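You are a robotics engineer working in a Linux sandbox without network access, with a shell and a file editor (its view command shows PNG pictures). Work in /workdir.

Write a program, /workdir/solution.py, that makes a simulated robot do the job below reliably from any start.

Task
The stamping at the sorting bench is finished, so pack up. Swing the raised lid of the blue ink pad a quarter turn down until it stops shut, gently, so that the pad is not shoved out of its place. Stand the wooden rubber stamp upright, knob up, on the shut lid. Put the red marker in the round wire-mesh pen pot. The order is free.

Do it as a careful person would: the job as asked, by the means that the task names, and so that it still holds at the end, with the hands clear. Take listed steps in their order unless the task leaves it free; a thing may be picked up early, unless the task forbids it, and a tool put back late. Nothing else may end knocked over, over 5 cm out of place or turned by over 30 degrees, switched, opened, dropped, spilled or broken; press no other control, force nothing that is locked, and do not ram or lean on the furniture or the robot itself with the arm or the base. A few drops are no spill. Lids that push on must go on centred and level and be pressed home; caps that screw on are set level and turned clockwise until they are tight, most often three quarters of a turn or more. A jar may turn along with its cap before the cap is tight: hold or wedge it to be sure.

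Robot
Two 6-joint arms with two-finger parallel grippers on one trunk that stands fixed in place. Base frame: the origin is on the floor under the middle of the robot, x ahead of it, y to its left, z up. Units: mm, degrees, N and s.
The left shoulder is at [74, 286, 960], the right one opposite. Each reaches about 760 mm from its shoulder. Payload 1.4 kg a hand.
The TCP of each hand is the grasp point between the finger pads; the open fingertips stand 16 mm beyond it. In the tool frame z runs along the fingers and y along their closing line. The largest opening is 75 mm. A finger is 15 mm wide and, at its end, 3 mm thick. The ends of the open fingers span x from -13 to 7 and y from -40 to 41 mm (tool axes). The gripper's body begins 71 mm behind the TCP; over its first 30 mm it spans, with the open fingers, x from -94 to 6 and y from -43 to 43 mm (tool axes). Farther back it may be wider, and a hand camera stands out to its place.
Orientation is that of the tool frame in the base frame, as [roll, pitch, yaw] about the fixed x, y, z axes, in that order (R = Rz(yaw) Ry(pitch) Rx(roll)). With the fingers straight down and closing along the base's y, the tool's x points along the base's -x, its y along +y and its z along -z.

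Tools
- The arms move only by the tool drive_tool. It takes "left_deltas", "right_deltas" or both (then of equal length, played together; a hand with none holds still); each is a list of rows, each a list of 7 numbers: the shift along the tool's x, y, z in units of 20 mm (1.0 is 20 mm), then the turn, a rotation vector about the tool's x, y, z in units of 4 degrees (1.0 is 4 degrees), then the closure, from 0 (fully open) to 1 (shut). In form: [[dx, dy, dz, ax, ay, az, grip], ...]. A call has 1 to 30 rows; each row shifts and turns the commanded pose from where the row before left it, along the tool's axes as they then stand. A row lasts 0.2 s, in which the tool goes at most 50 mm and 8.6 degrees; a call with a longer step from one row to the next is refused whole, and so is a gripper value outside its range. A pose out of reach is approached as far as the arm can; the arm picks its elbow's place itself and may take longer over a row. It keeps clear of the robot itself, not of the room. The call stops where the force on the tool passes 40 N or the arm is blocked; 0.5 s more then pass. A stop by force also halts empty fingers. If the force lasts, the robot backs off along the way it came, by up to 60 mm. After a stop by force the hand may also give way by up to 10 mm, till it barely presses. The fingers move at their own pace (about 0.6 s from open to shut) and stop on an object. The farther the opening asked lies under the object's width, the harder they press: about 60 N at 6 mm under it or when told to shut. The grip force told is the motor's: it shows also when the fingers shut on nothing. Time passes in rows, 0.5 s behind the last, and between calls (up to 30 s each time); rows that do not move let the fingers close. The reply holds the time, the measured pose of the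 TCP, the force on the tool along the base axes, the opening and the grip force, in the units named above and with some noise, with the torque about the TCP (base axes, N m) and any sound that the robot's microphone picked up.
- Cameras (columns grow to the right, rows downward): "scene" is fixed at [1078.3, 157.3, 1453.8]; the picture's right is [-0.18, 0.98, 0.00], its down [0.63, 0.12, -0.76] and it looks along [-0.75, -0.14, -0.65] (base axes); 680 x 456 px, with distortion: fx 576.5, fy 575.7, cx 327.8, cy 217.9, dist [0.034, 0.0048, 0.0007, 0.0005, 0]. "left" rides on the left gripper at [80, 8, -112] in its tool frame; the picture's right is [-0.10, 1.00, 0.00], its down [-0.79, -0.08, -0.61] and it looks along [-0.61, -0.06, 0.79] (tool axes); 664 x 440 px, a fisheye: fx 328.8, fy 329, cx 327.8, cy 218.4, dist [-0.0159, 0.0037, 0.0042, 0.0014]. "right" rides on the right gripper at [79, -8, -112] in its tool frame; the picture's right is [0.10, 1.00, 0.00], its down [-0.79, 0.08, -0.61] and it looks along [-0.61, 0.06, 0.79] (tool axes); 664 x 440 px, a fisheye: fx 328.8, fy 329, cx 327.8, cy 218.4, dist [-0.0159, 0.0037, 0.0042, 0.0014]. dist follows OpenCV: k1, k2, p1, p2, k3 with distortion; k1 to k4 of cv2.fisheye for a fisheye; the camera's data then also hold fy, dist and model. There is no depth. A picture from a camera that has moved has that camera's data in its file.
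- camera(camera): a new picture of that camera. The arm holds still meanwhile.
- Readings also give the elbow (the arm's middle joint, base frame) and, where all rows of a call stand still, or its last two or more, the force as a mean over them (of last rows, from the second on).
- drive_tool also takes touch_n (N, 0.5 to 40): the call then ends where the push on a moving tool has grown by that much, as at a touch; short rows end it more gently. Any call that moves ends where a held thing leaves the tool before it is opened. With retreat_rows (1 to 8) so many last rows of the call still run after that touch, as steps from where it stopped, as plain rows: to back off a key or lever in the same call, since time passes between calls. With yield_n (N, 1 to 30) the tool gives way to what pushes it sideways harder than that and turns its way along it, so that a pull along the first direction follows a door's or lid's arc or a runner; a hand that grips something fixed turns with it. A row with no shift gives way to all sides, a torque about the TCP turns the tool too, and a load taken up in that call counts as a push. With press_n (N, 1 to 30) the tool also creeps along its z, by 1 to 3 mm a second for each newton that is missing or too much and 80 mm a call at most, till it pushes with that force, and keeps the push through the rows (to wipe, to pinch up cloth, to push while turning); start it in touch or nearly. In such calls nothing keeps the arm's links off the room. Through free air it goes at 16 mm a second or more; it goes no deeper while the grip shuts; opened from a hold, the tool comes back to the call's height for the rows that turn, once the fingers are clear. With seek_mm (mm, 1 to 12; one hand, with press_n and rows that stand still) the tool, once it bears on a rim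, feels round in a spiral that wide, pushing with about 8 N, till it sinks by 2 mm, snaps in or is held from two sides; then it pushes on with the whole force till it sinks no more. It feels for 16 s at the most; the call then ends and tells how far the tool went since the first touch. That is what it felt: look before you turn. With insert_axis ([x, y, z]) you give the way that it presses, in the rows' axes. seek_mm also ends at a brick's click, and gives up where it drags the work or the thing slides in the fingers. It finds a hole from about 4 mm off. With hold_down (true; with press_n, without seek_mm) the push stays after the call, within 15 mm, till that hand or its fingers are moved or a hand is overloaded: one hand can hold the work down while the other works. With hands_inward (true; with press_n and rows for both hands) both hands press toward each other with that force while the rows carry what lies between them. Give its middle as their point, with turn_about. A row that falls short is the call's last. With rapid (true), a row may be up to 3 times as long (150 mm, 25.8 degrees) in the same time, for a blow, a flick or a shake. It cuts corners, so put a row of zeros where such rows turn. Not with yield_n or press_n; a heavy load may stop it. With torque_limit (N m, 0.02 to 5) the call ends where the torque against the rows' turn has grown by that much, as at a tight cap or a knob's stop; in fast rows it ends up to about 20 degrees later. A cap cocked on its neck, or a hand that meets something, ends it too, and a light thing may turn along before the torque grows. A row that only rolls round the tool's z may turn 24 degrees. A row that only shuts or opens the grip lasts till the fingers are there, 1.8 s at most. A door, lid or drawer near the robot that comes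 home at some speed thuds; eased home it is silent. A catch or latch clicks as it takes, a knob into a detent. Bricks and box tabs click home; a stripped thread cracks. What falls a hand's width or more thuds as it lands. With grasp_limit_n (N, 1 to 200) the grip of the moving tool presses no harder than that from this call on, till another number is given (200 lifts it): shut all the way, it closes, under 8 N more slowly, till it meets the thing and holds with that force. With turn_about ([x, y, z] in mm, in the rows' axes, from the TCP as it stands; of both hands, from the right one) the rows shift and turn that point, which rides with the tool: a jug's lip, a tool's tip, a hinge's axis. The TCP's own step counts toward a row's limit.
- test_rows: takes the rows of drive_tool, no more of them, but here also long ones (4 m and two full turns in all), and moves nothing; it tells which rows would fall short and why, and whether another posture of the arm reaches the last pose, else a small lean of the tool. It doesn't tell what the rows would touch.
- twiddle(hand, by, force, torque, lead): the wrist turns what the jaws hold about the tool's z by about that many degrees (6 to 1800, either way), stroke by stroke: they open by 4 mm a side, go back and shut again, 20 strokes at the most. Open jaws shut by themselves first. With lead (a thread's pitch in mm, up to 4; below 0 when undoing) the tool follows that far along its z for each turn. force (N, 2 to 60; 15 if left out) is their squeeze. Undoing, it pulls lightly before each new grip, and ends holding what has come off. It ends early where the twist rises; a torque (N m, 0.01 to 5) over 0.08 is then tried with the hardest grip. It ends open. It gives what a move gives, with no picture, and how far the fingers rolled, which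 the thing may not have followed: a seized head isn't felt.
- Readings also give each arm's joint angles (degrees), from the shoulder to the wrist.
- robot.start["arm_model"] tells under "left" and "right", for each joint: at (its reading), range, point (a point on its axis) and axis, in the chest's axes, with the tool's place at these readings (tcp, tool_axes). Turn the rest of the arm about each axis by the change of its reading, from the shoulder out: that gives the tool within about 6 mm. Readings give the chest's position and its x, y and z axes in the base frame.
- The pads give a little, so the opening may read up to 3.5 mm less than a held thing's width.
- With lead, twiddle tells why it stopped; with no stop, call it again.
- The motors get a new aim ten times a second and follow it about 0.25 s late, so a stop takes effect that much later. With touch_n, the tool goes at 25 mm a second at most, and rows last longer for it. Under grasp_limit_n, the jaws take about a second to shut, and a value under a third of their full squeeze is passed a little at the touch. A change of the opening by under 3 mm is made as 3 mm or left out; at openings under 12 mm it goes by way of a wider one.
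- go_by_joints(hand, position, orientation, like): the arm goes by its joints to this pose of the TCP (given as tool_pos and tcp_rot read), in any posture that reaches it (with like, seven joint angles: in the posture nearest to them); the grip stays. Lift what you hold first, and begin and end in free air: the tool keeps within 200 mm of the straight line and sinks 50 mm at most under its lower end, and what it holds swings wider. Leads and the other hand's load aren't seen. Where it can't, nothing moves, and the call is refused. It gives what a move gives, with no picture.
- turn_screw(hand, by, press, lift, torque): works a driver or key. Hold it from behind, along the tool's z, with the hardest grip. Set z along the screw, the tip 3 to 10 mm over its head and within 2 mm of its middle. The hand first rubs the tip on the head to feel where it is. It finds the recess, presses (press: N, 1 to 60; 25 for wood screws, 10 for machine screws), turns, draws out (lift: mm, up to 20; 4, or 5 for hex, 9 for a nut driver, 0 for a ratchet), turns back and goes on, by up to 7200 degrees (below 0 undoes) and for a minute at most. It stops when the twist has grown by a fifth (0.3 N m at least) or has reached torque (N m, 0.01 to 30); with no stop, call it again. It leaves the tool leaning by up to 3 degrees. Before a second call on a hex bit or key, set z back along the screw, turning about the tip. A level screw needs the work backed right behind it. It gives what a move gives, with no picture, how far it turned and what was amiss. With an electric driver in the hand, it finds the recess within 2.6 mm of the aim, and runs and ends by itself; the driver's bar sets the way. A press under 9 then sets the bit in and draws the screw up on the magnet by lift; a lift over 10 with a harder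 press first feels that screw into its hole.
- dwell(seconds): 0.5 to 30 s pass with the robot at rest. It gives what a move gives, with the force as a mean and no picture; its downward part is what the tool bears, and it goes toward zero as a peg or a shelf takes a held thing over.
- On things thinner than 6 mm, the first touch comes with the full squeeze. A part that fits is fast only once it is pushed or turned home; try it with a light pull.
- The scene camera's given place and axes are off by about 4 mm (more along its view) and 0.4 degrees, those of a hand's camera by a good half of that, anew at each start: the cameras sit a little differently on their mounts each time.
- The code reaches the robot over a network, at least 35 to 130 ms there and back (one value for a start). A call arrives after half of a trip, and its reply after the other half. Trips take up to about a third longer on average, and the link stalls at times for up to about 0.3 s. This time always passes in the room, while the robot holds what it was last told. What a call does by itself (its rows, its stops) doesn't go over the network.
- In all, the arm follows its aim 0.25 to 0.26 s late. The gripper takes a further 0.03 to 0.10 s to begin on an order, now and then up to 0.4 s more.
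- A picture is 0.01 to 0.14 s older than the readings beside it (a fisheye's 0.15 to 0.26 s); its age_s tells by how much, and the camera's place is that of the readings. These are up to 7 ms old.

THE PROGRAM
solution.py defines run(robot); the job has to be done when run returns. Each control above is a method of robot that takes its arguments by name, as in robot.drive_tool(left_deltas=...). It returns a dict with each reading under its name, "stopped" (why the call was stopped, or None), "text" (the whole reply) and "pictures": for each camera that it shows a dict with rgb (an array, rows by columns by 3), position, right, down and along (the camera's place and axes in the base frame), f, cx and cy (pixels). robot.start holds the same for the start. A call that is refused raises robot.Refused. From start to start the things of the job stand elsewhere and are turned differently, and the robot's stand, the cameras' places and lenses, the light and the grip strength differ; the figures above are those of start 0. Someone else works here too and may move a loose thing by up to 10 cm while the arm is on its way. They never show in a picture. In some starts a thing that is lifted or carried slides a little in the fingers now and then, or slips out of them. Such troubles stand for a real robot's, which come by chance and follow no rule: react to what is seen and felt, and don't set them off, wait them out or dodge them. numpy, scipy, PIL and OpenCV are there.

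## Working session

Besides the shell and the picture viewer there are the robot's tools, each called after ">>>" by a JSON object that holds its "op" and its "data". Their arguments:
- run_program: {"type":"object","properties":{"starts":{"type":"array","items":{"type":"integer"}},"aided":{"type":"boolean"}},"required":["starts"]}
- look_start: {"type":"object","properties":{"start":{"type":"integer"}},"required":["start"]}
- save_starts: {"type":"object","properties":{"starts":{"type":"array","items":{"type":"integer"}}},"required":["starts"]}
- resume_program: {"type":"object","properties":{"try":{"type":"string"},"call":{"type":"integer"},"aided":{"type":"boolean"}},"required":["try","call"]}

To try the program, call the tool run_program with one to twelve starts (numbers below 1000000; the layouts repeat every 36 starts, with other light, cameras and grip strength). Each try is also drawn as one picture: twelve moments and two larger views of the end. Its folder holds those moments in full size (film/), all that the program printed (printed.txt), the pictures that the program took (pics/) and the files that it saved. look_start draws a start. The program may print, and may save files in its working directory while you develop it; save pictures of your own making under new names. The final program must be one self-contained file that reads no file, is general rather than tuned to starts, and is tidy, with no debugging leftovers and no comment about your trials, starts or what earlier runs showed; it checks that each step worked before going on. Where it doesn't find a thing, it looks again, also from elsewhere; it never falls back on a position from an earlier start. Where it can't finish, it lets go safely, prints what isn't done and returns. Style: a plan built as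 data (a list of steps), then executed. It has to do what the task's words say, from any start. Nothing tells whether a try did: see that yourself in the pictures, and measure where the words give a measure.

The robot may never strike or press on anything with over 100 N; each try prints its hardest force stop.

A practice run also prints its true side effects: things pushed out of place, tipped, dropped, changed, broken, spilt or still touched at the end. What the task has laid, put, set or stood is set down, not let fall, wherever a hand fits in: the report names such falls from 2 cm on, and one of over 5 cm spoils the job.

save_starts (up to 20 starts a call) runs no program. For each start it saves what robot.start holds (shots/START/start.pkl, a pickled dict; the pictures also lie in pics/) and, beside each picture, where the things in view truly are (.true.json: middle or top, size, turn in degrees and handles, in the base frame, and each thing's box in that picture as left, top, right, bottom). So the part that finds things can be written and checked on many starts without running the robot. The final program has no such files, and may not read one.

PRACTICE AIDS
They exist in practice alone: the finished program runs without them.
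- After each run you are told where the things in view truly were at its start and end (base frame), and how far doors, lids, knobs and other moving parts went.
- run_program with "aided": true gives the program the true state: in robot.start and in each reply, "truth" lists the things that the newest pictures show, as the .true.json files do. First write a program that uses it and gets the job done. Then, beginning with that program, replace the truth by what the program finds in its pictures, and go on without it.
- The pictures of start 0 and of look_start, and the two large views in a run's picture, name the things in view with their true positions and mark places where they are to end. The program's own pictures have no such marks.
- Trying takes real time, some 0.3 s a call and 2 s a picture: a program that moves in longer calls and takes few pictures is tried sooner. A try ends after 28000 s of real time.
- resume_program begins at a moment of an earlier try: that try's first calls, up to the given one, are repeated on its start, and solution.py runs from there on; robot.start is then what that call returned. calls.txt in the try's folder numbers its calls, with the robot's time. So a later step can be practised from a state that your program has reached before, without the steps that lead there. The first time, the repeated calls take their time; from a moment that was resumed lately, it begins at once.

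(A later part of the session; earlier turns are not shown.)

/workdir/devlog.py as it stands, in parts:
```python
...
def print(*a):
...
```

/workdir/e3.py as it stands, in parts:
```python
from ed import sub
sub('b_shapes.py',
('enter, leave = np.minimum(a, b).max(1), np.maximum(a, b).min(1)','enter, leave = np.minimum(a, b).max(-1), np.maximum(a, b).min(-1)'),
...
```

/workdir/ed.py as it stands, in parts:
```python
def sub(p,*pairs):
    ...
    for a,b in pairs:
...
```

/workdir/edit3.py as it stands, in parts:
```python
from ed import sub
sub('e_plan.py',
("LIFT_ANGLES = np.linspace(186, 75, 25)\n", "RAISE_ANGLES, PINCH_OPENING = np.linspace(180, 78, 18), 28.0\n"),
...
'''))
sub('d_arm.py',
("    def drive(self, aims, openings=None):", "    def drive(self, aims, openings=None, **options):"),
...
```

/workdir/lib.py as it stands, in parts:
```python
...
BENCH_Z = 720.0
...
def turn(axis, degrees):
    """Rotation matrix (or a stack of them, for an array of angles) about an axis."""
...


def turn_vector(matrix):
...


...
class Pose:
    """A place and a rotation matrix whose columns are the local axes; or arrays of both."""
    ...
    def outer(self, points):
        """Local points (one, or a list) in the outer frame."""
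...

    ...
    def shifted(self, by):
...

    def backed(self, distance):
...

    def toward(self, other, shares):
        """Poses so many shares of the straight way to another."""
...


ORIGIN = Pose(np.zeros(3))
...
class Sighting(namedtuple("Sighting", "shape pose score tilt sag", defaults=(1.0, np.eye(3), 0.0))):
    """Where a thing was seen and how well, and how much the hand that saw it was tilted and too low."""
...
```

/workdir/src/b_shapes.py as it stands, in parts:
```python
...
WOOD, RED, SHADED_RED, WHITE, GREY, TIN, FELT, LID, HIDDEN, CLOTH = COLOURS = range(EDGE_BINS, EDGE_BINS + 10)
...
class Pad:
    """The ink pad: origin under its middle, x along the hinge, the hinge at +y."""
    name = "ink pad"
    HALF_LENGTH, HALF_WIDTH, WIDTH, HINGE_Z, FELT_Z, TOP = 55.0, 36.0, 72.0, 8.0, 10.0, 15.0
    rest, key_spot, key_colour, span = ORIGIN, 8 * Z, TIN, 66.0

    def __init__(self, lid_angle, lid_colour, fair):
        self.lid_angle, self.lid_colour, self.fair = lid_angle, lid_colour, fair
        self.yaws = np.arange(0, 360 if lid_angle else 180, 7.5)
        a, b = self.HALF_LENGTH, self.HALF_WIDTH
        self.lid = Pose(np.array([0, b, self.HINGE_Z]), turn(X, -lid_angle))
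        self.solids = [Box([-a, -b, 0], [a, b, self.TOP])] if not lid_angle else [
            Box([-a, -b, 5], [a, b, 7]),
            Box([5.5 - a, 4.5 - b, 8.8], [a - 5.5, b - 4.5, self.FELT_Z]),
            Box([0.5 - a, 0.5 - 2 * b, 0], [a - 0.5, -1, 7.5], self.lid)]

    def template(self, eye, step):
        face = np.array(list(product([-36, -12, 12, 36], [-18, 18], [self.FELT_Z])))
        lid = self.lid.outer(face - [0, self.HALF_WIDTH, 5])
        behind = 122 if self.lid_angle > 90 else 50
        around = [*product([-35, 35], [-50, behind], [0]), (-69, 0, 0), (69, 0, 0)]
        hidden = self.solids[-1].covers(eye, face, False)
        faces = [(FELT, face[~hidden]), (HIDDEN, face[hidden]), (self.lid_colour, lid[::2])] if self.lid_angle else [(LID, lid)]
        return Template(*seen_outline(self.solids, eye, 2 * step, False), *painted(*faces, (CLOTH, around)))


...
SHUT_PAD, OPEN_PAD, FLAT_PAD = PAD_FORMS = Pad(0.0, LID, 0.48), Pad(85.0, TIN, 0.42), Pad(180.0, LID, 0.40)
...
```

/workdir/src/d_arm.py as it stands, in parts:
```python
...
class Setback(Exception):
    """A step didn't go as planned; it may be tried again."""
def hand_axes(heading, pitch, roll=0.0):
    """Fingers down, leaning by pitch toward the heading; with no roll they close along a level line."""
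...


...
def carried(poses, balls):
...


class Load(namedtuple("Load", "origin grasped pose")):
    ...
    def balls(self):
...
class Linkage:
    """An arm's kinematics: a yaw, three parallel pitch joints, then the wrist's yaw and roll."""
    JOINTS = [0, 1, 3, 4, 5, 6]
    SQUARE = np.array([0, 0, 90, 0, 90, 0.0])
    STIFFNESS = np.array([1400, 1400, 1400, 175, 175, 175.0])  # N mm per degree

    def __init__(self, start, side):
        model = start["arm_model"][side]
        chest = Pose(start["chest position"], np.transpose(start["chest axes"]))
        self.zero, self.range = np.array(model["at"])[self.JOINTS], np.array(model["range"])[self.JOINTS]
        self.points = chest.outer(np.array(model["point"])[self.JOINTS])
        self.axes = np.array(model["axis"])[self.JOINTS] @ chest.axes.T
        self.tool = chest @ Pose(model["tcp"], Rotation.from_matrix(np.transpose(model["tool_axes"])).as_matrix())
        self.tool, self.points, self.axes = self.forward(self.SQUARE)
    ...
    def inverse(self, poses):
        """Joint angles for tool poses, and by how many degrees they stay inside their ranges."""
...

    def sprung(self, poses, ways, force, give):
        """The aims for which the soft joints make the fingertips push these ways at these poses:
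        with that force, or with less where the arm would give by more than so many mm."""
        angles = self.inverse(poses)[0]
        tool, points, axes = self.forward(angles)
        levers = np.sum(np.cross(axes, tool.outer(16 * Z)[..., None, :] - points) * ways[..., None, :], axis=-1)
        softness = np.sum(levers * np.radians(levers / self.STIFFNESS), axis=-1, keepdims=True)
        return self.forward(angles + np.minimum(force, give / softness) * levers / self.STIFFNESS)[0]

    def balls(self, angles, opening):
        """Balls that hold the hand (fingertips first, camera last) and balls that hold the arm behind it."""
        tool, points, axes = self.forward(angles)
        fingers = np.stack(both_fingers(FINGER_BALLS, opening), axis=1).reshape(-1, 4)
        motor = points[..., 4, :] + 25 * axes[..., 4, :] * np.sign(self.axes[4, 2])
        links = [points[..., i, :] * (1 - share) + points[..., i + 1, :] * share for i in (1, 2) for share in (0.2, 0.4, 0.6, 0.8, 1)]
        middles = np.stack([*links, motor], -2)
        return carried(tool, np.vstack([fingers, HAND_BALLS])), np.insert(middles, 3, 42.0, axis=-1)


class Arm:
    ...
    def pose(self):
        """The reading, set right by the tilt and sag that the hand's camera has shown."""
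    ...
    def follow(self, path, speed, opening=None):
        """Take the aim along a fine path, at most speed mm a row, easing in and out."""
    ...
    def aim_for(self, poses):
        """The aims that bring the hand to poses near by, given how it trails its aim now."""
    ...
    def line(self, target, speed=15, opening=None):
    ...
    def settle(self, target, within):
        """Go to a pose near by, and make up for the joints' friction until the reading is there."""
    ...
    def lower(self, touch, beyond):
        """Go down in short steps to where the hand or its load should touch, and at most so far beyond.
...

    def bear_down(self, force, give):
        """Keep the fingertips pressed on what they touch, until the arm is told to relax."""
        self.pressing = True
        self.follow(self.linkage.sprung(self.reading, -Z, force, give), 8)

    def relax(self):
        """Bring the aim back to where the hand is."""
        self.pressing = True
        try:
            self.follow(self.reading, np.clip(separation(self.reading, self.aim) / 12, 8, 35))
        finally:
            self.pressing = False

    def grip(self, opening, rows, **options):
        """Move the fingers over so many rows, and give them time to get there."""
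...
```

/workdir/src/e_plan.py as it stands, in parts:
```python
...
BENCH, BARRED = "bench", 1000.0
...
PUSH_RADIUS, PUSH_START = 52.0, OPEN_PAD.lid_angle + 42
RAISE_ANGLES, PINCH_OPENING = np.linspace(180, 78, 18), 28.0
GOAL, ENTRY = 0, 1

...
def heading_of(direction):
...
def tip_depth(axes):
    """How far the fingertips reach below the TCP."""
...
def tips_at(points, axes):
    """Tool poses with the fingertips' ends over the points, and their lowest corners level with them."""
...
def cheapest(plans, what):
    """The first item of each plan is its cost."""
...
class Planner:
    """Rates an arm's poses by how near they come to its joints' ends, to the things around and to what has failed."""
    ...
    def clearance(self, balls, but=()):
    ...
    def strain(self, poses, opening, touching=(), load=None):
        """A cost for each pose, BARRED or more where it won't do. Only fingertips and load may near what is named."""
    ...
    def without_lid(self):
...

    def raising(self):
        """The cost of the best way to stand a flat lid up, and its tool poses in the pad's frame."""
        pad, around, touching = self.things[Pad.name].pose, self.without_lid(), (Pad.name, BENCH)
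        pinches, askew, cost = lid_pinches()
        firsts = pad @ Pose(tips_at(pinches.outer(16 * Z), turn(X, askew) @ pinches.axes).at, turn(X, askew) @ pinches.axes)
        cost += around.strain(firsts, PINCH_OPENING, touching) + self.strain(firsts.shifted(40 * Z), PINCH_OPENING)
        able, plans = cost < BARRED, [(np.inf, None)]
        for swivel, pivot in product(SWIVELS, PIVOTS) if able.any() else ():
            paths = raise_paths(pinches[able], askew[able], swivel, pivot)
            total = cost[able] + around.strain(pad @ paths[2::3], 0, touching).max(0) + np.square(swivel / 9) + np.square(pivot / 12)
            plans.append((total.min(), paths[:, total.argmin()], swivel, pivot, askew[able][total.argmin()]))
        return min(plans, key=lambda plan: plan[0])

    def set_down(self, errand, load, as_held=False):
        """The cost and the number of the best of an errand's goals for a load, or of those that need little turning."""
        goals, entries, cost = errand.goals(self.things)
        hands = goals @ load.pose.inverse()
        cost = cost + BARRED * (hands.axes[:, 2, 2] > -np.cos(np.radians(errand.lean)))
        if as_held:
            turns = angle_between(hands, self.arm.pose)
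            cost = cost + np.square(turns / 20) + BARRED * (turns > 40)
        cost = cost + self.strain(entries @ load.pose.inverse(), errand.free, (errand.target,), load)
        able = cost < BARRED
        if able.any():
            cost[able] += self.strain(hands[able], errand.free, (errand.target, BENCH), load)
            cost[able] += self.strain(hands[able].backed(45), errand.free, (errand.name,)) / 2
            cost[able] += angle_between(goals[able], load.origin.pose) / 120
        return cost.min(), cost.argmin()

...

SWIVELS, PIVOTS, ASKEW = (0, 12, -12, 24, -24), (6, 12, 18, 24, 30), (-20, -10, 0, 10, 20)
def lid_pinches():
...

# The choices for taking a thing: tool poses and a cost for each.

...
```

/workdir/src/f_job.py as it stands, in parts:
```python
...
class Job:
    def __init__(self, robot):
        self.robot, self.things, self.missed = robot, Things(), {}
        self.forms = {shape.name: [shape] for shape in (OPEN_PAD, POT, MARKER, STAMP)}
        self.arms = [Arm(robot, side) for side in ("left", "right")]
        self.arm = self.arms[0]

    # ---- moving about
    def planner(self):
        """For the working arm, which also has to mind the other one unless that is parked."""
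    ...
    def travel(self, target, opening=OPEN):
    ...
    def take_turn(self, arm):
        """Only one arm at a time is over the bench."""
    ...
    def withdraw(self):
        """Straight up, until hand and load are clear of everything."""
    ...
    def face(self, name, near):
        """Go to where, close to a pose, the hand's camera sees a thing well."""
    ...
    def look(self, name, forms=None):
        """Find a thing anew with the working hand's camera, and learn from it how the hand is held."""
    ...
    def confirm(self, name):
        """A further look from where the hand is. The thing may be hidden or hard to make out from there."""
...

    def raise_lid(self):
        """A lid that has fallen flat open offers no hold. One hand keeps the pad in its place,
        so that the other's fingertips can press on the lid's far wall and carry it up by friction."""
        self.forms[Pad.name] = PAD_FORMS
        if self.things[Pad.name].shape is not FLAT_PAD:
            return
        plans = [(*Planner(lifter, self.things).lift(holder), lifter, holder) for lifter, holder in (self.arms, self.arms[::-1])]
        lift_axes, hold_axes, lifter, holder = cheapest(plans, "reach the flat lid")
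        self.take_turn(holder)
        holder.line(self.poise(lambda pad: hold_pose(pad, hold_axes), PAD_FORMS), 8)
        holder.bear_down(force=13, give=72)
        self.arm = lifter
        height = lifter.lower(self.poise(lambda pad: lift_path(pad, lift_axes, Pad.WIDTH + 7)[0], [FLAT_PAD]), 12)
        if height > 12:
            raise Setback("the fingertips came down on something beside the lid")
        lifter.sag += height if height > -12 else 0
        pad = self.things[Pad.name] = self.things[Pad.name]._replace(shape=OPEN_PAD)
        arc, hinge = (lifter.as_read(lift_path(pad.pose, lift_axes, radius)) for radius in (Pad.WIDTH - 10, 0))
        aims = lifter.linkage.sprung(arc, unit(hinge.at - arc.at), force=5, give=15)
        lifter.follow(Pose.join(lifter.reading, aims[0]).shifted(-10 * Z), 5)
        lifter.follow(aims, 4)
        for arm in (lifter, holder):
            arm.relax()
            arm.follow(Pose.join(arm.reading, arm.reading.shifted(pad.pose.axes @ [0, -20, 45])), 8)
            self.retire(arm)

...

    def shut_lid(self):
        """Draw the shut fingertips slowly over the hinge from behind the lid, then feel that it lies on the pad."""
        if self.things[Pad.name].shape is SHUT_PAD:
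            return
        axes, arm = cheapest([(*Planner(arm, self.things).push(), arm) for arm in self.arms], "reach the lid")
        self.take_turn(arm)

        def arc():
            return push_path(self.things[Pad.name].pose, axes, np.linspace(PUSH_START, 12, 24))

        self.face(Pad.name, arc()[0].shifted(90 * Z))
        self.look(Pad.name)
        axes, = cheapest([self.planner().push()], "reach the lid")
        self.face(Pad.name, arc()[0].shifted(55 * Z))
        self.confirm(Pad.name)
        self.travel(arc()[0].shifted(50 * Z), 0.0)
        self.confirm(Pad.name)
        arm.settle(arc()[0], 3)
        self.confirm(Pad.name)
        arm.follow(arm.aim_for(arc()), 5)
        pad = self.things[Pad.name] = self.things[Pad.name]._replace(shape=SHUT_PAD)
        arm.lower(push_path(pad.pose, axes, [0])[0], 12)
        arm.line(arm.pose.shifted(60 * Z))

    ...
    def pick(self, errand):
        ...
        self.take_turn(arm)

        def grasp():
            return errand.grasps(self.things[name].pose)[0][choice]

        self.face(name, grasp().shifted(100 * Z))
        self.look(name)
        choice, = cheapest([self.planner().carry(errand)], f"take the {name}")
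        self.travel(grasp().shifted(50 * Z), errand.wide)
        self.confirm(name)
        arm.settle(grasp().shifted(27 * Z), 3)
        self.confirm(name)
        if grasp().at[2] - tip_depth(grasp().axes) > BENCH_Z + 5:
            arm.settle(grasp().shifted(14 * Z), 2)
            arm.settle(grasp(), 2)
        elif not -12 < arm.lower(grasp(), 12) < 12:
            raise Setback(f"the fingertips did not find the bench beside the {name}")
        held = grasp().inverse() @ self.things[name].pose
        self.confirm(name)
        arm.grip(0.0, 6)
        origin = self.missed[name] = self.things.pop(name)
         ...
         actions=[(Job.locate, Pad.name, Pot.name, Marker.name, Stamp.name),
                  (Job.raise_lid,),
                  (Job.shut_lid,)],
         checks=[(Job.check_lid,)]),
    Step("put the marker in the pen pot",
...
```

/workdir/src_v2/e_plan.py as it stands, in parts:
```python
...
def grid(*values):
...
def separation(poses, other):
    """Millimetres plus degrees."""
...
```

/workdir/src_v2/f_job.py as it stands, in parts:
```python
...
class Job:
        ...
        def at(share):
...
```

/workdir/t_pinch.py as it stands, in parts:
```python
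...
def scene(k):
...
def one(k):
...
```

```bash
cd /workdir; cat src/c_view.py
```

```text
# ---------------------------------------------------------------- finding things in a picture

class Sighting(namedtuple("Sighting", "shape pose score tilt sag", defaults=(1.0, np.eye(3), 0.0))):
    """Where a thing was seen and how well, and how much the hand that saw it was tilted and too low."""

    @property
    def place(self):
        return self.pose.outer(self.shape.key_spot)

    def offset(self, other):
        """How far apart two sightings are; a turn counts as far as it moves the thing's ends."""
        yaw, period = turn_vector(self.pose.axes @ other.pose.axes.T)[2], 360 if self.shape.yaws[-1] > 180 else 180
        turned = abs((yaw + period / 2) % period - period / 2) * (len(self.shape.yaws) > 1)
        return np.linalg.norm(self.place - other.place) + np.radians(turned) * self.shape.span

    def matches(self, other, within=25):
        return self.shape is other.shape and self.offset(other) < within

    def turned_like(self, other):
        """A thing that looks the same after a half turn is taken to face the way it did before."""
        flip = self.shape.yaws[-1] < 180 and self.pose.axes[:, 0] @ other.pose.axes[:, 0] < 0
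        return self._replace(pose=self.pose @ Pose(np.zeros(3), turn(Z, 180 * flip)))

    def overlaps(self, other):
        middles = other.pose.inner(self.pose.outer(self.shape.balls[:, :3]))
        return other.shape.solids[0].distance(middles).min() <= 0


def camera_pose(picture):
    axes = np.column_stack([picture["right"], picture["down"], picture["along"]])
    return Pose(picture["position"], Rotation.from_matrix(axes).as_matrix())


def colour_maps(rgb):
    r, g, b = cv2.split(cv2.GaussianBlur(rgb, (0, 0), 0.8))
    warm, light = (r - b) / (r + b + 10), (r + g + b) / 3
    redness = (r - g) / (r + g + 10)
    cloth = abs(warm + 0.42) <= max(0.2, np.percentile(abs(warm + 0.42), 2))
    blueness, glow = warm / np.median(warm[cloth]), np.log2((light + 1) / np.median(light[cloth] + 1))
    tin, red = ramp(-warm, -0.1, 0.0), ramp(redness, 0.08, 0.2) * ramp((g - b) / (r + 10), 0.2, 0.1)
    return [ramp(warm, 0.05, 0.15) * ramp(redness, -0.03, 0.01) * ramp(redness, 0.36, 0.26) * ramp(g - b, 0, 6) * ramp(r, 45, 75),
            red * ramp(warm, 0.03, 0.14),
            red,
            ramp(light, 60, 110) * ramp(abs(warm), 0.25, 0.15),
            ramp(abs(warm), 0.26, 0.14) * ramp(light, 150, 115) * ramp(redness, 0.2, 0.1),
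            tin,
            tin * (0.3 + 0.7 * ramp(blueness, 0.75, 0.55) * ramp(glow + 1.5 * blueness, 1.5, 1.2)),
            tin * (0.3 + 0.7 * ramp(blueness, 0.03, 0.15) * ramp(glow + 0.8 * blueness, 0.85, 1.1)),
            np.full_like(light, 0.65),
            ramp(-warm, 0.04, 0.14)]


def edge_maps(rgb, cloth):
    """For each direction, how much each pixel lies on a straight edge, measured against the cloth's own mottle."""
    smooth = cv2.GaussianBlur(np.sqrt(rgb + 10), (0, 0), 0.7)
    gx, gy = cv2.Scharr(smooth, -1, 1, 0), cv2.Scharr(smooth, -1, 0, 1)
    mottle = np.vstack([gx[cloth], gy[cloth]]) if cloth.sum() > 2000 else gx.reshape(-1, 3)
    size = np.linalg.norm(mottle, axis=1)
    mottle = mottle[size <= np.percentile(size, 85)]
    spread = mottle.T @ mottle / len(mottle)
    whiten = np.linalg.inv(np.linalg.cholesky(spread + (0.03 * np.trace(spread) + 1e-6) * np.eye(3))).astype(np.float32)
    gx, gy = gx @ whiten.T, gy @ whiten.T
    v, u = np.mgrid[-6:7, -6:7]
    maps = []
    for angle in np.arange(EDGE_BINS) * np.pi / EDGE_BINS:
        c, s = float(np.cos(angle)), float(np.sin(angle))
        line = np.exp(-(u * c + v * s) ** 2 / 18 - (v * c - u * s) ** 2 / 0.4).astype(np.float32)
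        line /= line.sum()
        across = np.square(cv2.filter2D(gy * c - gx * s, -1, line)) @ np.ones(3, np.float32)
        along = cv2.filter2D(np.square(gx * c + gy * s) @ np.ones(3, np.float32), -1, line)
        maps.append(across / (cv2.dilate(across, np.ones((3, 3))) + 2 * along + 6))
    return maps


class Lens:
    """A camera at a pose, and the parts of its picture in which it can't see the bench."""

    def __init__(self, picture, camera):
        self.picture, self.camera = picture, camera
        self.blind = np.ones(picture["rgb"].shape[:2], bool)
        self.blind[2:-2, 2:-2] = False
        if picture["model"] == "fisheye":
            v, u = np.indices(self.blind.shape)
            self.blind |= np.hypot(u - picture["cx"], v - picture["cy"]) > 1.04 * picture["f"]

    def project(self, points):
        p = self.picture
        x, y, z = np.moveaxis(self.camera.inner(points).astype(np.float32), -1, 0)
        k = [float(value) for value in p["dist"]]
        if p["model"] == "fisheye":
            radius = np.sqrt(x * x + y * y) + 1e-6
            angle = np.arctan2(radius, z)
            s = angle * angle
            scale = angle * (1 + s * (k[0] + s * (k[1] + s * (k[2] + s * k[3])))) / radius
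            x, y = x * scale, y * scale
        else:
            z = np.maximum(z, 1)
            x, y = np.clip(x / z, -2, 2), np.clip(y / z, -2, 2)
            s = x * x + y * y
            scale = 1 + s * (k[0] + s * (k[1] + s * k[4]))
            x, y = (x * scale + 2 * k[2] * x * y + k[3] * (s + 2 * x * x),
                    y * scale + 2 * k[3] * x * y + k[2] * (s + 2 * y * y))
        return p["cx"] + p["f"] * x, p["cy"] + p["fy"] * y

    def pixels(self, points):
        u, v = self.project(points)
        height, width = self.blind.shape
        return np.clip(v + 0.5, 0, height - 1).astype(int), np.clip(u + 0.5, 0, width - 1).astype(int)

    def pixels_per_mm(self, point):
        return self.picture["f"] / np.linalg.norm(point - self.camera.at)

    def sees(self, points):
        return ~self.blind[self.pixels(points)]

    def hull_mask(self, points):
        corners = cv2.convexHull(np.column_stack(self.project(points)).astype(np.int32))
        return cv2.fillConvexPoly(np.zeros(self.blind.shape, np.uint8), corners, 1) > 0

    def hide_hulls(self, hulls):
        for points in hulls:
            self.blind |= self.hull_mask(points)

    def hide_balls(self, balls):
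        mask = np.zeros(self.blind.shape, np.uint8)
        for ball, u, v in zip(balls, *self.project(balls[:, :3])):
            if self.camera.inner(ball[:3])[2] > ball[3]:
                cv2.circle(mask, (int(u), int(v)), int(ball[3] * self.pixels_per_mm(ball[:3])), 1, -1)
        self.blind |= mask > 0


class View(Lens):
    """A picture with the evidence for edges and colours in it."""
    UNSEEN, NO_EVIDENCE = np.array([0.2] * EDGE_BINS + [0.8] * len(COLOURS)), 0.2 * 0.8 ** 2

    def __init__(self, picture):
        super().__init__(picture, camera_pose(picture))
        self.tcp, self.likeliest = None, np.zeros(6)
        rgb = np.asarray(picture["rgb"], np.float32)
        colours = colour_maps(rgb)
        self.maps = np.stack(edge_maps(rgb, colours[-1] > 0.9) + colours)

    def mount(self, arm):
        """Put the camera where the hand is believed to be. Fits will lean back a little toward the plain reading."""
        self.camera, self.tcp = arm.pose @ arm.camera, arm.pose.at
        self.likeliest = 0.35 * np.array([0, 0, 0, *turn_vector(arm.tilt)[:2], -arm.sag])

    def evidence(self, reach):
        """The maps with each edge spread over so many pixels to either side, and neutral where the camera is blind."""
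        maps, reach = self.maps.copy(), round(reach)
        maps[:, self.blind] = self.UNSEEN[:, None]
        for edges in maps[:EDGE_BINS * (reach > 0)]:
            disc = cv2.getStructuringElement(cv2.MORPH_ELLIPSE, (2 * reach + 1,) * 2)
            edges[:] = cv2.GaussianBlur(cv2.dilate(edges, disc), (0, 0), reach / 2)
        return maps

    def share_seen(self, shape, pose):
        outline = pose.outer(shape.template(pose.inner(self.camera.at), 6).points)
        return np.mean(self.sees(outline) & ~CROSSBEAM.covers(self.camera.at, outline, False))

    def area(self, colour, outline):
        """About how many square millimetres of a colour show within an outline."""
        return self.maps[colour][self.hull_mask(outline) & ~self.blind].sum() / self.pixels_per_mm(outline.mean(0)) ** 2

    def scorer(self, shape, pose, step, maps):
        """A function that rates poses near this one: the mean edge evidence, scaled down where colours are amiss."""
        template = shape.template(pose.inner(self.camera.at), step)
        u0, v0 = self.project(pose.outer(template.points))
        u1, v1 = self.project(pose.outer(template.points + template.tangents))
        bins = np.rint(np.arctan2(v1 - v0, u1 - u0) * EDGE_BINS / np.pi).astype(int) % EDGE_BINS
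        weights = np.hypot(u1 - u0, v1 - v0)
        points, layers = np.vstack([template.points, template.spots]), np.concatenate([bins, template.colours])

        def rate(poses):
            values = maps[(layers, *self.pixels(poses.outer(points)))]
            return values[:, :len(bins)] @ weights / weights.sum() * values[:, len(bins):].mean(1) ** 2

        return rate

    def candidates(self, shape, middle, radius, count):
        """The best few distinct (x, y, yaw) on a coarse grid, for the thing at rest."""
        line = np.arange(-radius, radius + 1, 5.0)
        spots = np.stack(np.meshgrid(middle[0] + line, middle[1] + line, [BENCH_Z]), -1).reshape(-1, 3)
        key = self.pixels(spots + shape.rest.outer(shape.key_spot))
        coloured = cv2.dilate(self.maps[shape.key_colour] * ~self.blind, np.ones((5, 5)))[key] > 0.5
        distances = np.hypot(*(spots - middle)[:, :2].T)
        spots = spots[(coloured | (distances < 20)) & (distances <= radius) & within_reach(spots)]
        if not len(spots):
            return []
        scale = self.pixels_per_mm(np.median(spots, axis=0))
        maps = self.evidence(3 * scale)
        tiles = np.floor(spots[:, :2] * scale / (0.25 * self.picture["f"])) @ [1, 1000]
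        scores = np.zeros((len(spots), len(shape.yaws)))
        for tile, (i, yaw) in product(np.unique(tiles), enumerate(shape.yaws)):
            poses = Pose(spots[tiles == tile], turn(Z, yaw)) @ shape.rest
            scores[tiles == tile, i] = self.scorer(shape, Pose(poses.at.mean(0), poses.axes[0]), 12, maps)(poses)
        best = []
        while len(best) < count and scores.max() > 0.05:
            i, j = np.unravel_index(scores.argmax(), scores.shape)
            best.append((*spots[i, :2], shape.yaws[j]))
            alike = np.cos(np.radians(shape.yaws - shape.yaws[j])) > 0.9
            scores[np.ix_(np.linalg.norm(spots - spots[i], axis=1) < 11, alike)] = 0
        return best

    def fit(self, shape, poses_of, spread, doubt, reaches, likeliest=0.0):
        """Climb to the best parameters by the cross-entropy method; doubt is each one's prior deviation.
        The score is 0 for no evidence at all, and 1 for a fair match of the part that is in sight."""
        random = np.random.default_rng(0)
        mean, root = np.zeros(len(spread)), np.diag(spread)
        for maps in reaches:
            rate = self.scorer(shape, poses_of(mean[None])[0], 3.5, maps)
            for _ in range(6):
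                tries = mean + random.normal(size=(90, len(mean))) @ root
                unlikely = 0.006 * np.square((tries - likeliest) / doubt).sum(1)
                elite = tries[np.argsort(rate(poses_of(tries)) - unlikely)[-14:]]
                root = np.linalg.cholesky(0.5 * root.T @ root + 0.5 * (elite - mean).T @ (elite - mean) / len(elite)).T
                mean = elite.mean(0)
        poses = poses_of(mean[None])
        share = max(self.share_seen(shape, poses[0]), 0.65)
        return mean, float(rate(poses)[0] - self.NO_EVIDENCE) / (shape.fair - self.NO_EVIDENCE) / share

    def refine(self, shape, x, y, yaw, reaches):
        """Fit the thing at rest. A hand's camera is not quite where it is read, so its tilt and height are fitted too."""
        eye, pivot = self.camera.at, shape.rest.outer(shape.key_spot)[2] * Z
        tcp, loose = (eye, 0.05) if self.tcp is None else (self.tcp, 1.0)

        def frames(p):
            tilt = Rotation.from_rotvec(p[:, 3:5] @ [X, Y], degrees=True).as_matrix()
            up, sight = tilt[:, :, 2], np.array([x, y, BENCH_Z]) + pivot + p[:, :2] @ [X, Y] - eye
            depth = (up @ (tcp - eye) - (tcp[2] - BENCH_Z - pivot[2] - p[:, 5])) / np.sum(up * sight, axis=1)
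            return tilt, Pose(eye + depth[:, None] * sight - tilt @ pivot, tilt @ turn(Z, yaw + p[:, 2])) @ shape.rest

        best, score = self.fit(shape, lambda p: frames(p)[1], [3, 3, 4, 2 * loose, 2 * loose, 3 * loose],
                               [99, 99, 99, 3 * loose, 3 * loose, 5 * loose], reaches, self.likeliest)
        tilt, pose = (item[0] for item in frames(best[None]))
        if shape is FLAT_PAD and score > 0.5:
            score *= 0.5 + 0.5 * ramp(self.edge_evidence(FlatLid(), pose, 1.0), 0.35, 0.5)
        return Sighting(shape, Pose(tcp + (pose.at - tcp) @ tilt - best[5] * Z, tilt.T @ pose.axes), score, tilt.T, best[5])

    def find(self, shape, middle, radius, *guesses):
        """Sightings of the thing within a radius of a place, the best first."""
        candidates = [*guesses, *self.candidates(shape, np.array(middle, float), radius, 6 if radius < 200 else 9)]
        if not candidates:
            return []
        scale = self.pixels_per_mm(np.array([*candidates[0][:2], BENCH_Z]))
        reaches = [self.evidence(mm * scale) for mm in (2.5, 1.0, 0)]
        return sorted((self.refine(shape, *candidate, reaches) for candidate in candidates), key=lambda found: -found.score)

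    def find_any(self, shapes, middle, radius, *guesses):
        """The same for any of several forms. The lid of a flat pad is not to be taken for a shut pad."""
        found = [new for shape in shapes for new in self.find(shape, middle, radius, *guesses)]
        lids = [new.pose.outer(Pad.WIDTH * Y) for new in found if new.shape is FLAT_PAD and new.score > 0.9]
        found = [new for new in found if not (new.shape is SHUT_PAD and any(np.linalg.norm(new.place - lid) < 90 for lid in lids))]
        return sorted(found, key=lambda new: -new.score)

    def find_again(self, old, shapes):
        """The best sighting near an earlier one, or None. It takes less to believe that the thing has stayed."""
        guess = (*old.place[:2], turn_vector(old.pose.axes @ old.shape.rest.axes.T)[2])
        found = [new.turned_like(old) for new in self.find_any(shapes, old.place, 130, guess)]
        found = [new for new in found if new.score > (0.35 if new.matches(old) else 1)]
        merits = [new.score + 0.3 if new.offset(old) < 25 else new.score * self.share_seen(new.shape, new.pose) for new in found]
        return found[np.argmax(merits)] if found else None

    def edge_evidence(self, shape, pose, within):
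        """How well a thing's edges show within so many mm, whatever glare does to its colours."""
        maps = self.evidence(min(within * self.pixels_per_mm(pose.outer(shape.key_spot)), 14))
        maps[EDGE_BINS:] = 1
        return self.scorer(shape, pose, 3.5, maps)(pose[None])[0]

    def find_held_marker(self, hand, grasped):
        """The marker stays in the plane between the fingers, where each of a fan of sight lines
        meets its white end, its red barrel or neither. That tells its pose even when it points at the camera."""
        eye, bearings = hand.inner(self.camera.at), np.arange(-56, -1, 0.25)
        fan = eye * [1, 0, 1] + 175 * turn(Y, bearings) @ Z + np.outer(range(-8, 9, 2), Y)[:, None]
        white, red = (self.maps[colour][self.pixels(hand.outer(fan))].max(0) for colour in (WHITE, SHADED_RED))
        swing, slide, shift = grid(np.arange(-69, 70, 1.5), range(-18, 19, 3), np.arange(-4.5, 5, 1.5))
        pivot, along = grasped.outer(grasped.inner(10 * Z)[2] * Z), grasped.axes[:, 2]
        poses = Pose(pivot, turn(Y, swing)) @ grasped.shifted(np.outer(slide, along) + np.outer(shift, np.cross(Y, along)) - pivot)
        ends, flank = np.array([0, *Marker.BARREL, Marker.LENGTH]), (Marker.RADIUS - 0.5) * np.cross(Y, poses.axes[..., 2])
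        x, _, z = np.moveaxis(poses.outer(np.outer(ends, Z))[:, :, None] + np.stack([flank, -flank], 1)[:, None] - eye, -1, 0)
        corners = np.degrees(np.arctan2(x, z))
        corners = np.concatenate([corners[:, :-1], corners[:, 1:]], -1)
        met = (corners.min(-1, keepdims=True) < bearings) & (bearings < corners.max(-1, keepdims=True))
        level = poses.inverse().outer(eye)[:, 2:]
        nearest = np.where(met, abs(level - np.clip(level, ends[:-1], ends[1:]))[..., None], np.inf).argmin(1)
        evidence = (met[:, 0] & (nearest == 0)) @ (1.3 * white - 1) + (nearest == 1) @ (1.6 * red - 0.6)
        return poses[np.argmax(evidence - abs(swing) / 12 - np.square(slide / 6) - np.square(shift / 2.5))]

    def find_held(self, shape, hand, grasped):
        """The pose in the hand of a thing that may have slid or swung between the fingers since it was grasped."""
        if shape is MARKER:
            return self.find_held_marker(hand, grasped)
        reaches = [self.evidence(reach) for reach in (9, 3, 0)]
        for maps in reaches:
            maps[CLOTH] = 1
        doubt = np.array([4, 2, 5, 2, 10, 2])

        def slid(p):
            return Pose(p[:, :3], Rotation.from_rotvec(p[:, 3:], degrees=True).as_matrix()) @ grasped

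        unmoved = self.fit(shape, lambda p: hand @ slid(p), np.ones(6), np.full(6, 2), reaches[1:])[1]
        fits = [self.fit(shape, lambda p: hand @ slid(p), doubt * boldness, doubt, reaches) for boldness in (0.5, 1, 2)]
        score, best = max(((score - 0.04 * np.square(p / doubt).sum(), p) for p, score in fits), key=lambda fit: fit[0])
        return slid(best[None])[0] if score > max(unmoved + 0.25, 0.9) else grasped


def within_reach(points):
    sideways = abs(points[..., 1]) - 300
    return (np.hypot(points[..., 0] - 60, sideways) < 760) & (points[..., 0] > -50)
```

```bash
cd /workdir; cat replay.py; cat ed.py; for s in 61 62 57; do echo == $s; cat runs/050_start$s/printed.txt; done
```

```text
"""state(RUN:START, n): a Job as it stood after call n"""
from show import *
class Fake:
    def __init__(s, i): s.start = pickle.load(open(f'/workdir/shots/{i%36}/start.pkl','rb')); s.Refused = ValueError
def state(run, n):
    L = load(run); job = Job(Fake(int(run.split(':')[1])))
    e = ([e for e in L['views'] if e['n'] > n] + L['views'][-1:])[0]
    for k, s in e['things'].items(): job.things[k] = sg(s)
    for a in job.arms:
        d = e['arms'][a.side]; a.tilt, a.sag, a.reading, a.width, a.angles = d['tilt'], d['sag'], Pose(*d['reading']), d['width'], d['angles']
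        if d['load']: a.load = Load(Sighting(getattr(lib, d['load'][0]), ORIGIN), Pose(*d['load'][2]), Pose(*d['load'][1]))
        ms = [m for m in L['moves'] if m['side'] == a.side and m['n'] <= n]
        if ms:
            m = ms[-1]; a.read({f'{a.side}_tcp_rot': m['rot'], f'{a.side}_tool_pos': m['pos'], f'{a.side}_joint angles': m['q'], f'{a.side}_gripper_width': m['w'], f'{a.side}_contact_force': m['F']}); a.aim = Pose(*m['aim']); job.last = a if m['n'] == n else getattr(job, 'last', a)
    job.arm = job.last
    return job
def sub(p,*pairs):
    p='/workdir/src/'+p; s=open(p).read()
    for a,b in pairs:
        if isinstance(a,tuple): i=s.index(a[0]); a=s[i:s.index(a[1],i)]
        assert s.count(a)==1,(a,s.count(a)); s=s.replace(a,b)
    open(p,'w').write(s)
== 61
#22 t61 setback: the ink pad is not where it was
#27 t99 setback: the lid is not seen to be shut
#73 t207 setback: the ink pad is not as it was thought to be
#76 t221 setback: the lid is not seen to be shut
#117 t322 setback: the ink pad is not as it was thought to be
#120 t334 setback: the lid is not seen to be shut
#162 t434 setback: the ink pad is not as it was thought to be
#198 t498 setback: the pen pot is not where it was
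#199 t498 setback: the pen pot was not found
#200 t498 setback: the pen pot was not found
#220 t529 setback: the pen pot was not found
#242 t585 setback: the pen pot was not found
#242 t585 setback: the pen pot was not found
#262 t639 setback: the pen pot was not found
#262 t639 setback: the pen pot was not found
#284 t702 setback: the pen pot was not found
#284 t702 setback: the pen pot was not found
#306 t764 setback: the pen pot was not found
#306 t764 setback: the pen pot was not found
#327 t818 setback: the pen pot was not found
#327 t818 setback: the pen pot was not found
#349 t880 setback: the pen pot was not found
#349 t880 setback: the pen pot was not found
#394 t954 Not done: put the marker in the pen pot.
== 62
#18 t50 setback: the ink pad has been moved
#22 t64 setback: the lid is not seen to be shut
#46 t119 setback: there is no free way to take the red marker
#46 t119 setback: the marker is not in the pot
#47 t119 setback: there is no free way to take the red marker
#47 t119 setback: the marker is not in the pot
#48 t119 setback: there is no free way to take the red marker
#48 t119 setback: the marker is not in the pot
#49 t119 setback: there is no free way to take the red marker
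#49 t119 setback: the marker is not in the pot
#50 t119 setback: there is no free way to take the red marker
#50 t119 setback: the marker is not in the pot
#51 t119 setback: there is no free way to take the red marker
#51 t119 setback: the marker is not in the pot
#52 t119 setback: there is no free way to take the red marker
#52 t119 setback: the marker is not in the pot
#102 t418 Not done: put the marker in the pen pot.
== 57
#120 t217 setback: the ink pad is not where it was
#122 t222 setback: the ink pad was not found
#123 t222 setback: the ink pad was not found
#142 t248 setback: the ink pad was not found
#174 t306 setback: the ink pad is not where it was
#176 t310 setback: the ink pad was not found
#177 t310 setback: the ink pad was not found
#197 t336 setback: the ink pad was not found
#259 t444 All done.
```

```bash
cd /workdir; cat > edit4.py <<'EOF'
from ed import sub
sub('e_plan.py',
("RAISE_ANGLES, PINCH_OPENING = np.linspace(180, 78, 18), 28.0\n",
'''RAISE_ANGLES = np.linspace(180, 78, 19)
# Places on a flat lid's low walls (x, y in the pad's frame), each wall's heading, and how far it will pivot in a pinch.
LID_WALLS = np.array([[-34, 106, 0, 11], [0, 106, 0, 11], [34, 106, 0, 11], [-53.5, 82, 90, 0], [53.5, 82, 90, 0]])
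'''),
(("    def raising(self):", "    def set_down(self"), '''    def lead(self, paths, cost, opening, lid_angles, goal):
        """The best of the tool's paths that hold the lid, while the pad is led to a goal in its own frame.
        Its cost, the path, the opening to begin with, and the goal."""
        pad, touching = self.things[Pad.name].pose, (Pad.name, BENCH)
        pads = ORIGIN.toward(goal, np.linspace(0, 1, len(paths.at)))
        paths = pads[:, None] @ paths
        cost = cost + self.strain(pad @ paths[0], opening, touching) + self.strain(pad @ paths[0].shifted(40 * Z), opening)
        cost += self.without_lid().strain(pad @ paths[3::3], 0, touching).max(0)
        swept = [carried(pad @ frames, Pad.balls) for frames in (pads, pads @ with_lid(lid_angles) @ Pose(Pad.WIDTH * Y))]
        gaps = self.clearance(np.hstack(swept), touching)
        return cost.min() + BARRED * (gaps.min() < min(gaps[0] - 1, 4)), paths[:, cost.argmin()], opening, goal

    def raise_lid(self):
        """The best way to stand a flat lid up. Where the wrist couldn't follow it round, the pad swivels meanwhile."""
        paths, cost = raise_paths()
        return min((self.lead(paths, cost + abs(swivel) / 5, 28.0, RAISE_ANGLES, Pose(np.zeros(3), turn(Z, swivel)))
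                    for swivel in range(-80, 81, 10)), key=lambda plan: plan[0])

    def move_pad(self, goal):
        """The best way to lead the pad to a pose by the top of its upright lid."""
        x, flip, pitch = grid([-30, 0, 30], [0, 180], range(-35, 51, 5))
        pinches = tips_at(np.outer(x, X) + with_lid(80).outer([0, 92, 4]), turn(X, 10) @ hand_axes(flip, pitch))
        paths = pinches.shifted(np.zeros((len(RAISE_ANGLES), 1, 3)))
        return self.lead(paths, np.square(pitch / 35) + abs(x) / 30, 50.0, 80, self.things[Pad.name].pose.inverse() @ goal)

'''),
(("SWIVELS, PIVOTS, ASKEW =", "# The choices for taking a thing"), '''def with_lid(angles):
    """The frame that rides with the lid, in the pad's frame. While the lid lies flat, the two are one."""
    hinge = Pose([0, Pad.HALF_WIDTH, Pad.HINGE_Z])
    return hinge @ Pose(np.zeros(3), turn(X, 180 - np.asarray(angles, float))) @ hinge.inverse()


def raise_paths():
    """Tool poses in the pad's frame that take a pinched wall of the lid round the hinge, and a cost for each path.
    They run a little high, as the hand trails, and bear down at the end to make the wall pivot."""
    wall, flip, pitch = grid(range(len(LID_WALLS)), [0, 180], range(-45, 51, 5))
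    x, y, heading, pivot = LID_WALLS[wall.astype(int)].T
    pinches = tips_at(np.outer(x, X) + np.outer(y, Y) + Z, hand_axes(heading + flip, pitch))
    tips = with_lid(RAISE_ANGLES).outer(pinches.outer(16 * Z))
    tips[..., 2] += np.interp(RAISE_ANGLES, [90, 115, 170, 180], [-7, 4, 4, 0])[:, None]
    axes = with_lid(np.maximum(RAISE_ANGLES[:, None], RAISE_ANGLES[-1] + pivot)).axes @ pinches.axes
    return Pose(tips - 16 * axes[..., 2], axes), np.square(pitch / 35)


'''))
sub('b_shapes.py',
("    rest, key_spot, key_colour, span = ORIGIN, 8 * Z, TIN, 66.0\n", "    rest, key_spot, key_colour, span = ORIGIN, 8 * Z, TIN, 66.0\n    balls = np.array(list(product([-48, -24, 0, 24, 48], [-29, 0, 29], [5], [9])), float)\n"))
sub('d_arm.py',
("    STIFFNESS = np.array([1400, 1400, 1400, 175, 175, 175.0])  # N mm per degree\n", ""),
(("    def sprung(self", "    def balls(self, angles"), ""),
(("    def bear_down(self", "    def relax(self"), ""))
sub('f_job.py',
("        self.arm = self.arms[0]\n", "        self.arm, self.pad_place = self.arms[0], None\n"),
(("    def raise_lid(self):", "    def shut_lid(self):"), '''    def approach(self, name, grasp, opening):
        """Bring the open fingers round a thing, and see on the way that it stays where it is."""
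        arm = self.arm
        self.travel(grasp().shifted(50 * Z), opening)
        self.confirm(name)
        arm.settle(grasp().shifted(27 * Z), 3)
        self.confirm(name)
        if grasp().at[2] - tip_depth(grasp().axes) > BENCH_Z + 5:
            arm.settle(grasp().shifted(14 * Z), 2)
            arm.settle(grasp(), 2)
        elif not -12 < arm.lower(grasp(), 12) < 12:
            raise Setback(f"the fingertips did not find the bench beside the {name}")

    def raise_lid(self):
        """A lid that has fallen flat open offers nothing to push on, so it is first stood up."""
        self.forms[Pad.name], pad = PAD_FORMS, self.things[Pad.name]
        if pad.shape is FLAT_PAD:
            self.pad_place = self.pad_place or pad.pose
            self.lead_pad(Planner.raise_lid)

    def restore_pad(self):
        """A pad that was swivelled for that is put back as it lay."""
        pad = self.things[Pad.name]
        if self.pad_place and pad.shape is OPEN_PAD and separation(pad.pose, self.pad_place) > 15:
            self.lead_pad(lambda planner: planner.move_pad(self.pad_place))

    def lead_pad(self, plan):
        """Pinch the lid lightly and lead it along a planned way, at the end of which it stands."""
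        way, _, _, arm = cheapest([(*plan(Planner(arm, self.things)), arm) for arm in self.arms], "take hold of the lid")
        self.take_turn(arm)

        def path():
            return self.things[Pad.name].pose @ way

        self.face(Pad.name, path()[0].shifted(100 * Z))
        self.look(Pad.name)
        way, opening, goal = cheapest([plan(self.planner())], "take hold of the lid")
        self.approach(Pad.name, lambda: path()[0], opening)
        try:
            arm.grip(0.0, 1, grasp_limit_n=1)
            if not 1 < arm.width < 12:
                raise Setback(f"the grip on the lid is {arm.width} mm wide")
            arm.follow(arm.aim_for(path().shifted(arm.pose.at - path()[0].at)), 8)
            self.things[Pad.name] = Sighting(OPEN_PAD, self.things[Pad.name].pose @ goal)
        finally:
            arm.grip(opening - 10, 1)
            arm.grip(opening - 10, 0, grasp_limit_n=200)
            arm.line(arm.pose.backed(40), 8)
        self.withdraw()

'''),
(("        self.travel(grasp().shifted(50 * Z), errand.wide)", "        held = grasp().inverse()"), "        self.approach(name, grasp, errand.wide)\n"),
("                  (Job.raise_lid,),\n", "                  (Job.raise_lid,),\n                  (Job.restore_pad,),\n"))
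EOF
python edit4.py; ./build.sh; cat > t_pinch9.py <<'EOF'
from t_pinch import *
def two(k):
    s=scene(k)
    if not s: return
    W,A=s; p=W[Pad.name].pose; t=time.time()
    c,way,_,goal=min((Planner(a,W).raise_lid() for a in A),key=lambda p:p[0]); t=time.time()-t
    sw=turn_vector(goal.axes)[2]; c2=0
    if c<900 and abs(sw)>15:
        W[Pad.name]=Sighting(OPEN_PAD,p@goal); c2=min(Planner(a,W).move_pad(p)[0] for a in A)
    return (c,c2,sw),f'{k} {p.at[:2].round()} {heading_of(p.axes[:,1]):.0f} c {c:.0f} swivel {sw:.0f} wall {way[0].outer(16*Z).round()} back {c2:.0f} {t:.1f}s'
if __name__=='__main__':
    R=[]
    with mp.Pool(2) as p:
        for s in p.imap(two,eval(sys.argv[1])):
            if s:
                R.append(s[0])
                if max(s[0][:2])>900 or abs(s[0][2])>55: print(s[1],flush=True)
    R=np.array(R); ok=R[:,:2].max(1)<900; print(len(R),ok.mean(),(R[:,0]<900).mean(),np.unique(abs(R[ok,2]).round(),return_counts=True))
EOF
export OMP_NUM_THREADS=1 OPENBLAS_NUM_THREADS=1; time python t_pinch9.py "range(108)"
```

```text
0 [ 533. -110.] 158 c 22 swivel -70 wall [-54.  82.   6.] back 0 0.4s
1 [ 531. -190.] 70 c 16 swivel -60 wall [-34. 106.   6.] back 0 0.5s
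5 [584. -42.] -164 c 20 swivel 60 wall [ 34. 106.   6.] back 4 0.4s
6 [403. -48.] -39 c 1015 swivel 10 wall [-34. 106.   2.] back 0 0.7s
7 [363. -74.] 2 c 2026 swivel -40 wall [-34. 106.   3.] back 0 0.7s
8 [ 469. -281.] 64 c 19 swivel -60 wall [-34. 106.   6.] back 0 0.5s
13 [ 218. -368.] -114 c 1025 swivel 40 wall [-54.  82.   6.] back 0 0.6s
15 [ 314. -298.] -88 c 1026 swivel 20 wall [-54.  82.   6.] back 0 0.7s
18 [ 346. -164.] -4 c 27 swivel -60 wall [ 34. 106.   6.] back 0 0.8s
19 [ 487. -224.] 83 c 15 swivel -60 wall [-34. 106.   6.] back 0 0.5s
20 [ 231. -469.] 45 c 1014 swivel -20 wall [54. 82.  6.] back 0 0.5s
23 [ 465. -182.] 11 c 2096 swivel -20 wall [-54.  82.   2.] back 0 0.6s
26 [440.  -5.] -89 c 1028 swivel -40 wall [  0. 106.   4.] back 0 0.6s
29 [ 555. -250.] -152 c 20 swivel 70 wall [-34. 106.   5.] back 0 0.4s
30 [ 514. -138.] 52 c 16 swivel -60 wall [-34. 106.   5.] back 4 0.5s
31 [ 480. -209.] -30 c 1031 swivel -30 wall [-34. 106.   3.] back 0 0.6s
36 [ 540. -112.] 168 c 17 swivel 70 wall [ 34. 106.   6.] back 2028 0.4s
41 [599. -36.] -158 c 19 swivel 60 wall [ 34. 106.   6.] back 3 0.4s
42 [390. -74.] -24 c 1049 swivel -10 wall [54. 82.  4.] back 0 0.8s
49 [ 280. -403.] -126 c 1030 swivel 40 wall [-54.  82.   5.] back 0 0.5s
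51 [ 334. -316.] -96 c 1028 swivel 20 wall [-54.  82.   6.] back 0 0.6s
54 [ 360. -142.] -10 c 1038 swivel -70 wall [-34. 106.   5.] back 0 0.8s
56 [ 230. -465.] 61 c 1020 swivel -30 wall [54. 82.  7.] back 0 0.5s
59 [ 467. -162.] -12 c 1026 swivel -60 wall [-34. 106.   4.] back 0 0.7s
60 [ 540. -162.] 72 c 14 swivel -60 wall [-34. 106.   5.] back 0 0.5s
65 [ 555. -251.] -157 c 19 swivel 70 wall [-34. 106.   5.] back 0 0.4s
66 [ 594. -173.] 51 c 1022 swivel -40 wall [-34. 106.   6.] back 0 0.5s
70 [373.  29.] -101 c 1030 swivel 80 wall [54. 82.  6.] back 0 0.7s
72 [ 512. -137.] 165 c 17 swivel 70 wall [ 34. 106.   6.] back 2009 0.5s
75 [501. -58.] 167 c 15 swivel 60 wall [ 34. 106.   5.] back 4 0.5s
77 [595. -37.] -164 c 21 swivel 80 wall [  0. 106.   5.] back 7 0.4s
78 [392. -82.] -33 c 1030 swivel 0 wall [54. 82.  5.] back 0 0.8s
79 [376. -86.] -8 c 1038 swivel -60 wall [-34. 106.   2.] back 0 0.8s
85 [ 295. -442.] -124 c 1038 swivel 30 wall [-54.  82.   5.] back 0 0.5s
87 [ 315. -306.] -90 c 1027 swivel 20 wall [-54.  82.   6.] back 0 0.7s
88 [567. -52.] -137 c 18 swivel 70 wall [ 34. 106.   6.] back 1011 0.4s
90 [ 348. -160.] 4 c 27 swivel -80 wall [ 34. 106.   6.] back 0 0.8s
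91 [ 466. -218.] 100 c 21 swivel -80 wall [-34. 106.   6.] back 0 0.6s
92 [ 255. -487.] 54 c 1018 swivel -30 wall [54. 82.  6.] back 0 0.5s
95 [ 456. -185.] 9 c 2026 swivel -70 wall [-34. 106.   3.] back 0 0.7s
105 [425. -54.] -110 c 1011 swivel 0 wall [-34. 106.   5.] back 0 0.6s
106 [388.   5.] -111 c 1021 swivel 0 wall [-34. 106.   2.] back 0 0.7s
93 0.7096774193548387 0.7419354838709677 (array([ 0., 10., 20., 30., 40., 50., 60., 70., 80.]), array([17,  9,  8,  6,  5,  6,  9,  3,  3]))
real	0m26.157s
user	0m49.555s
sys	0m1.666s
```

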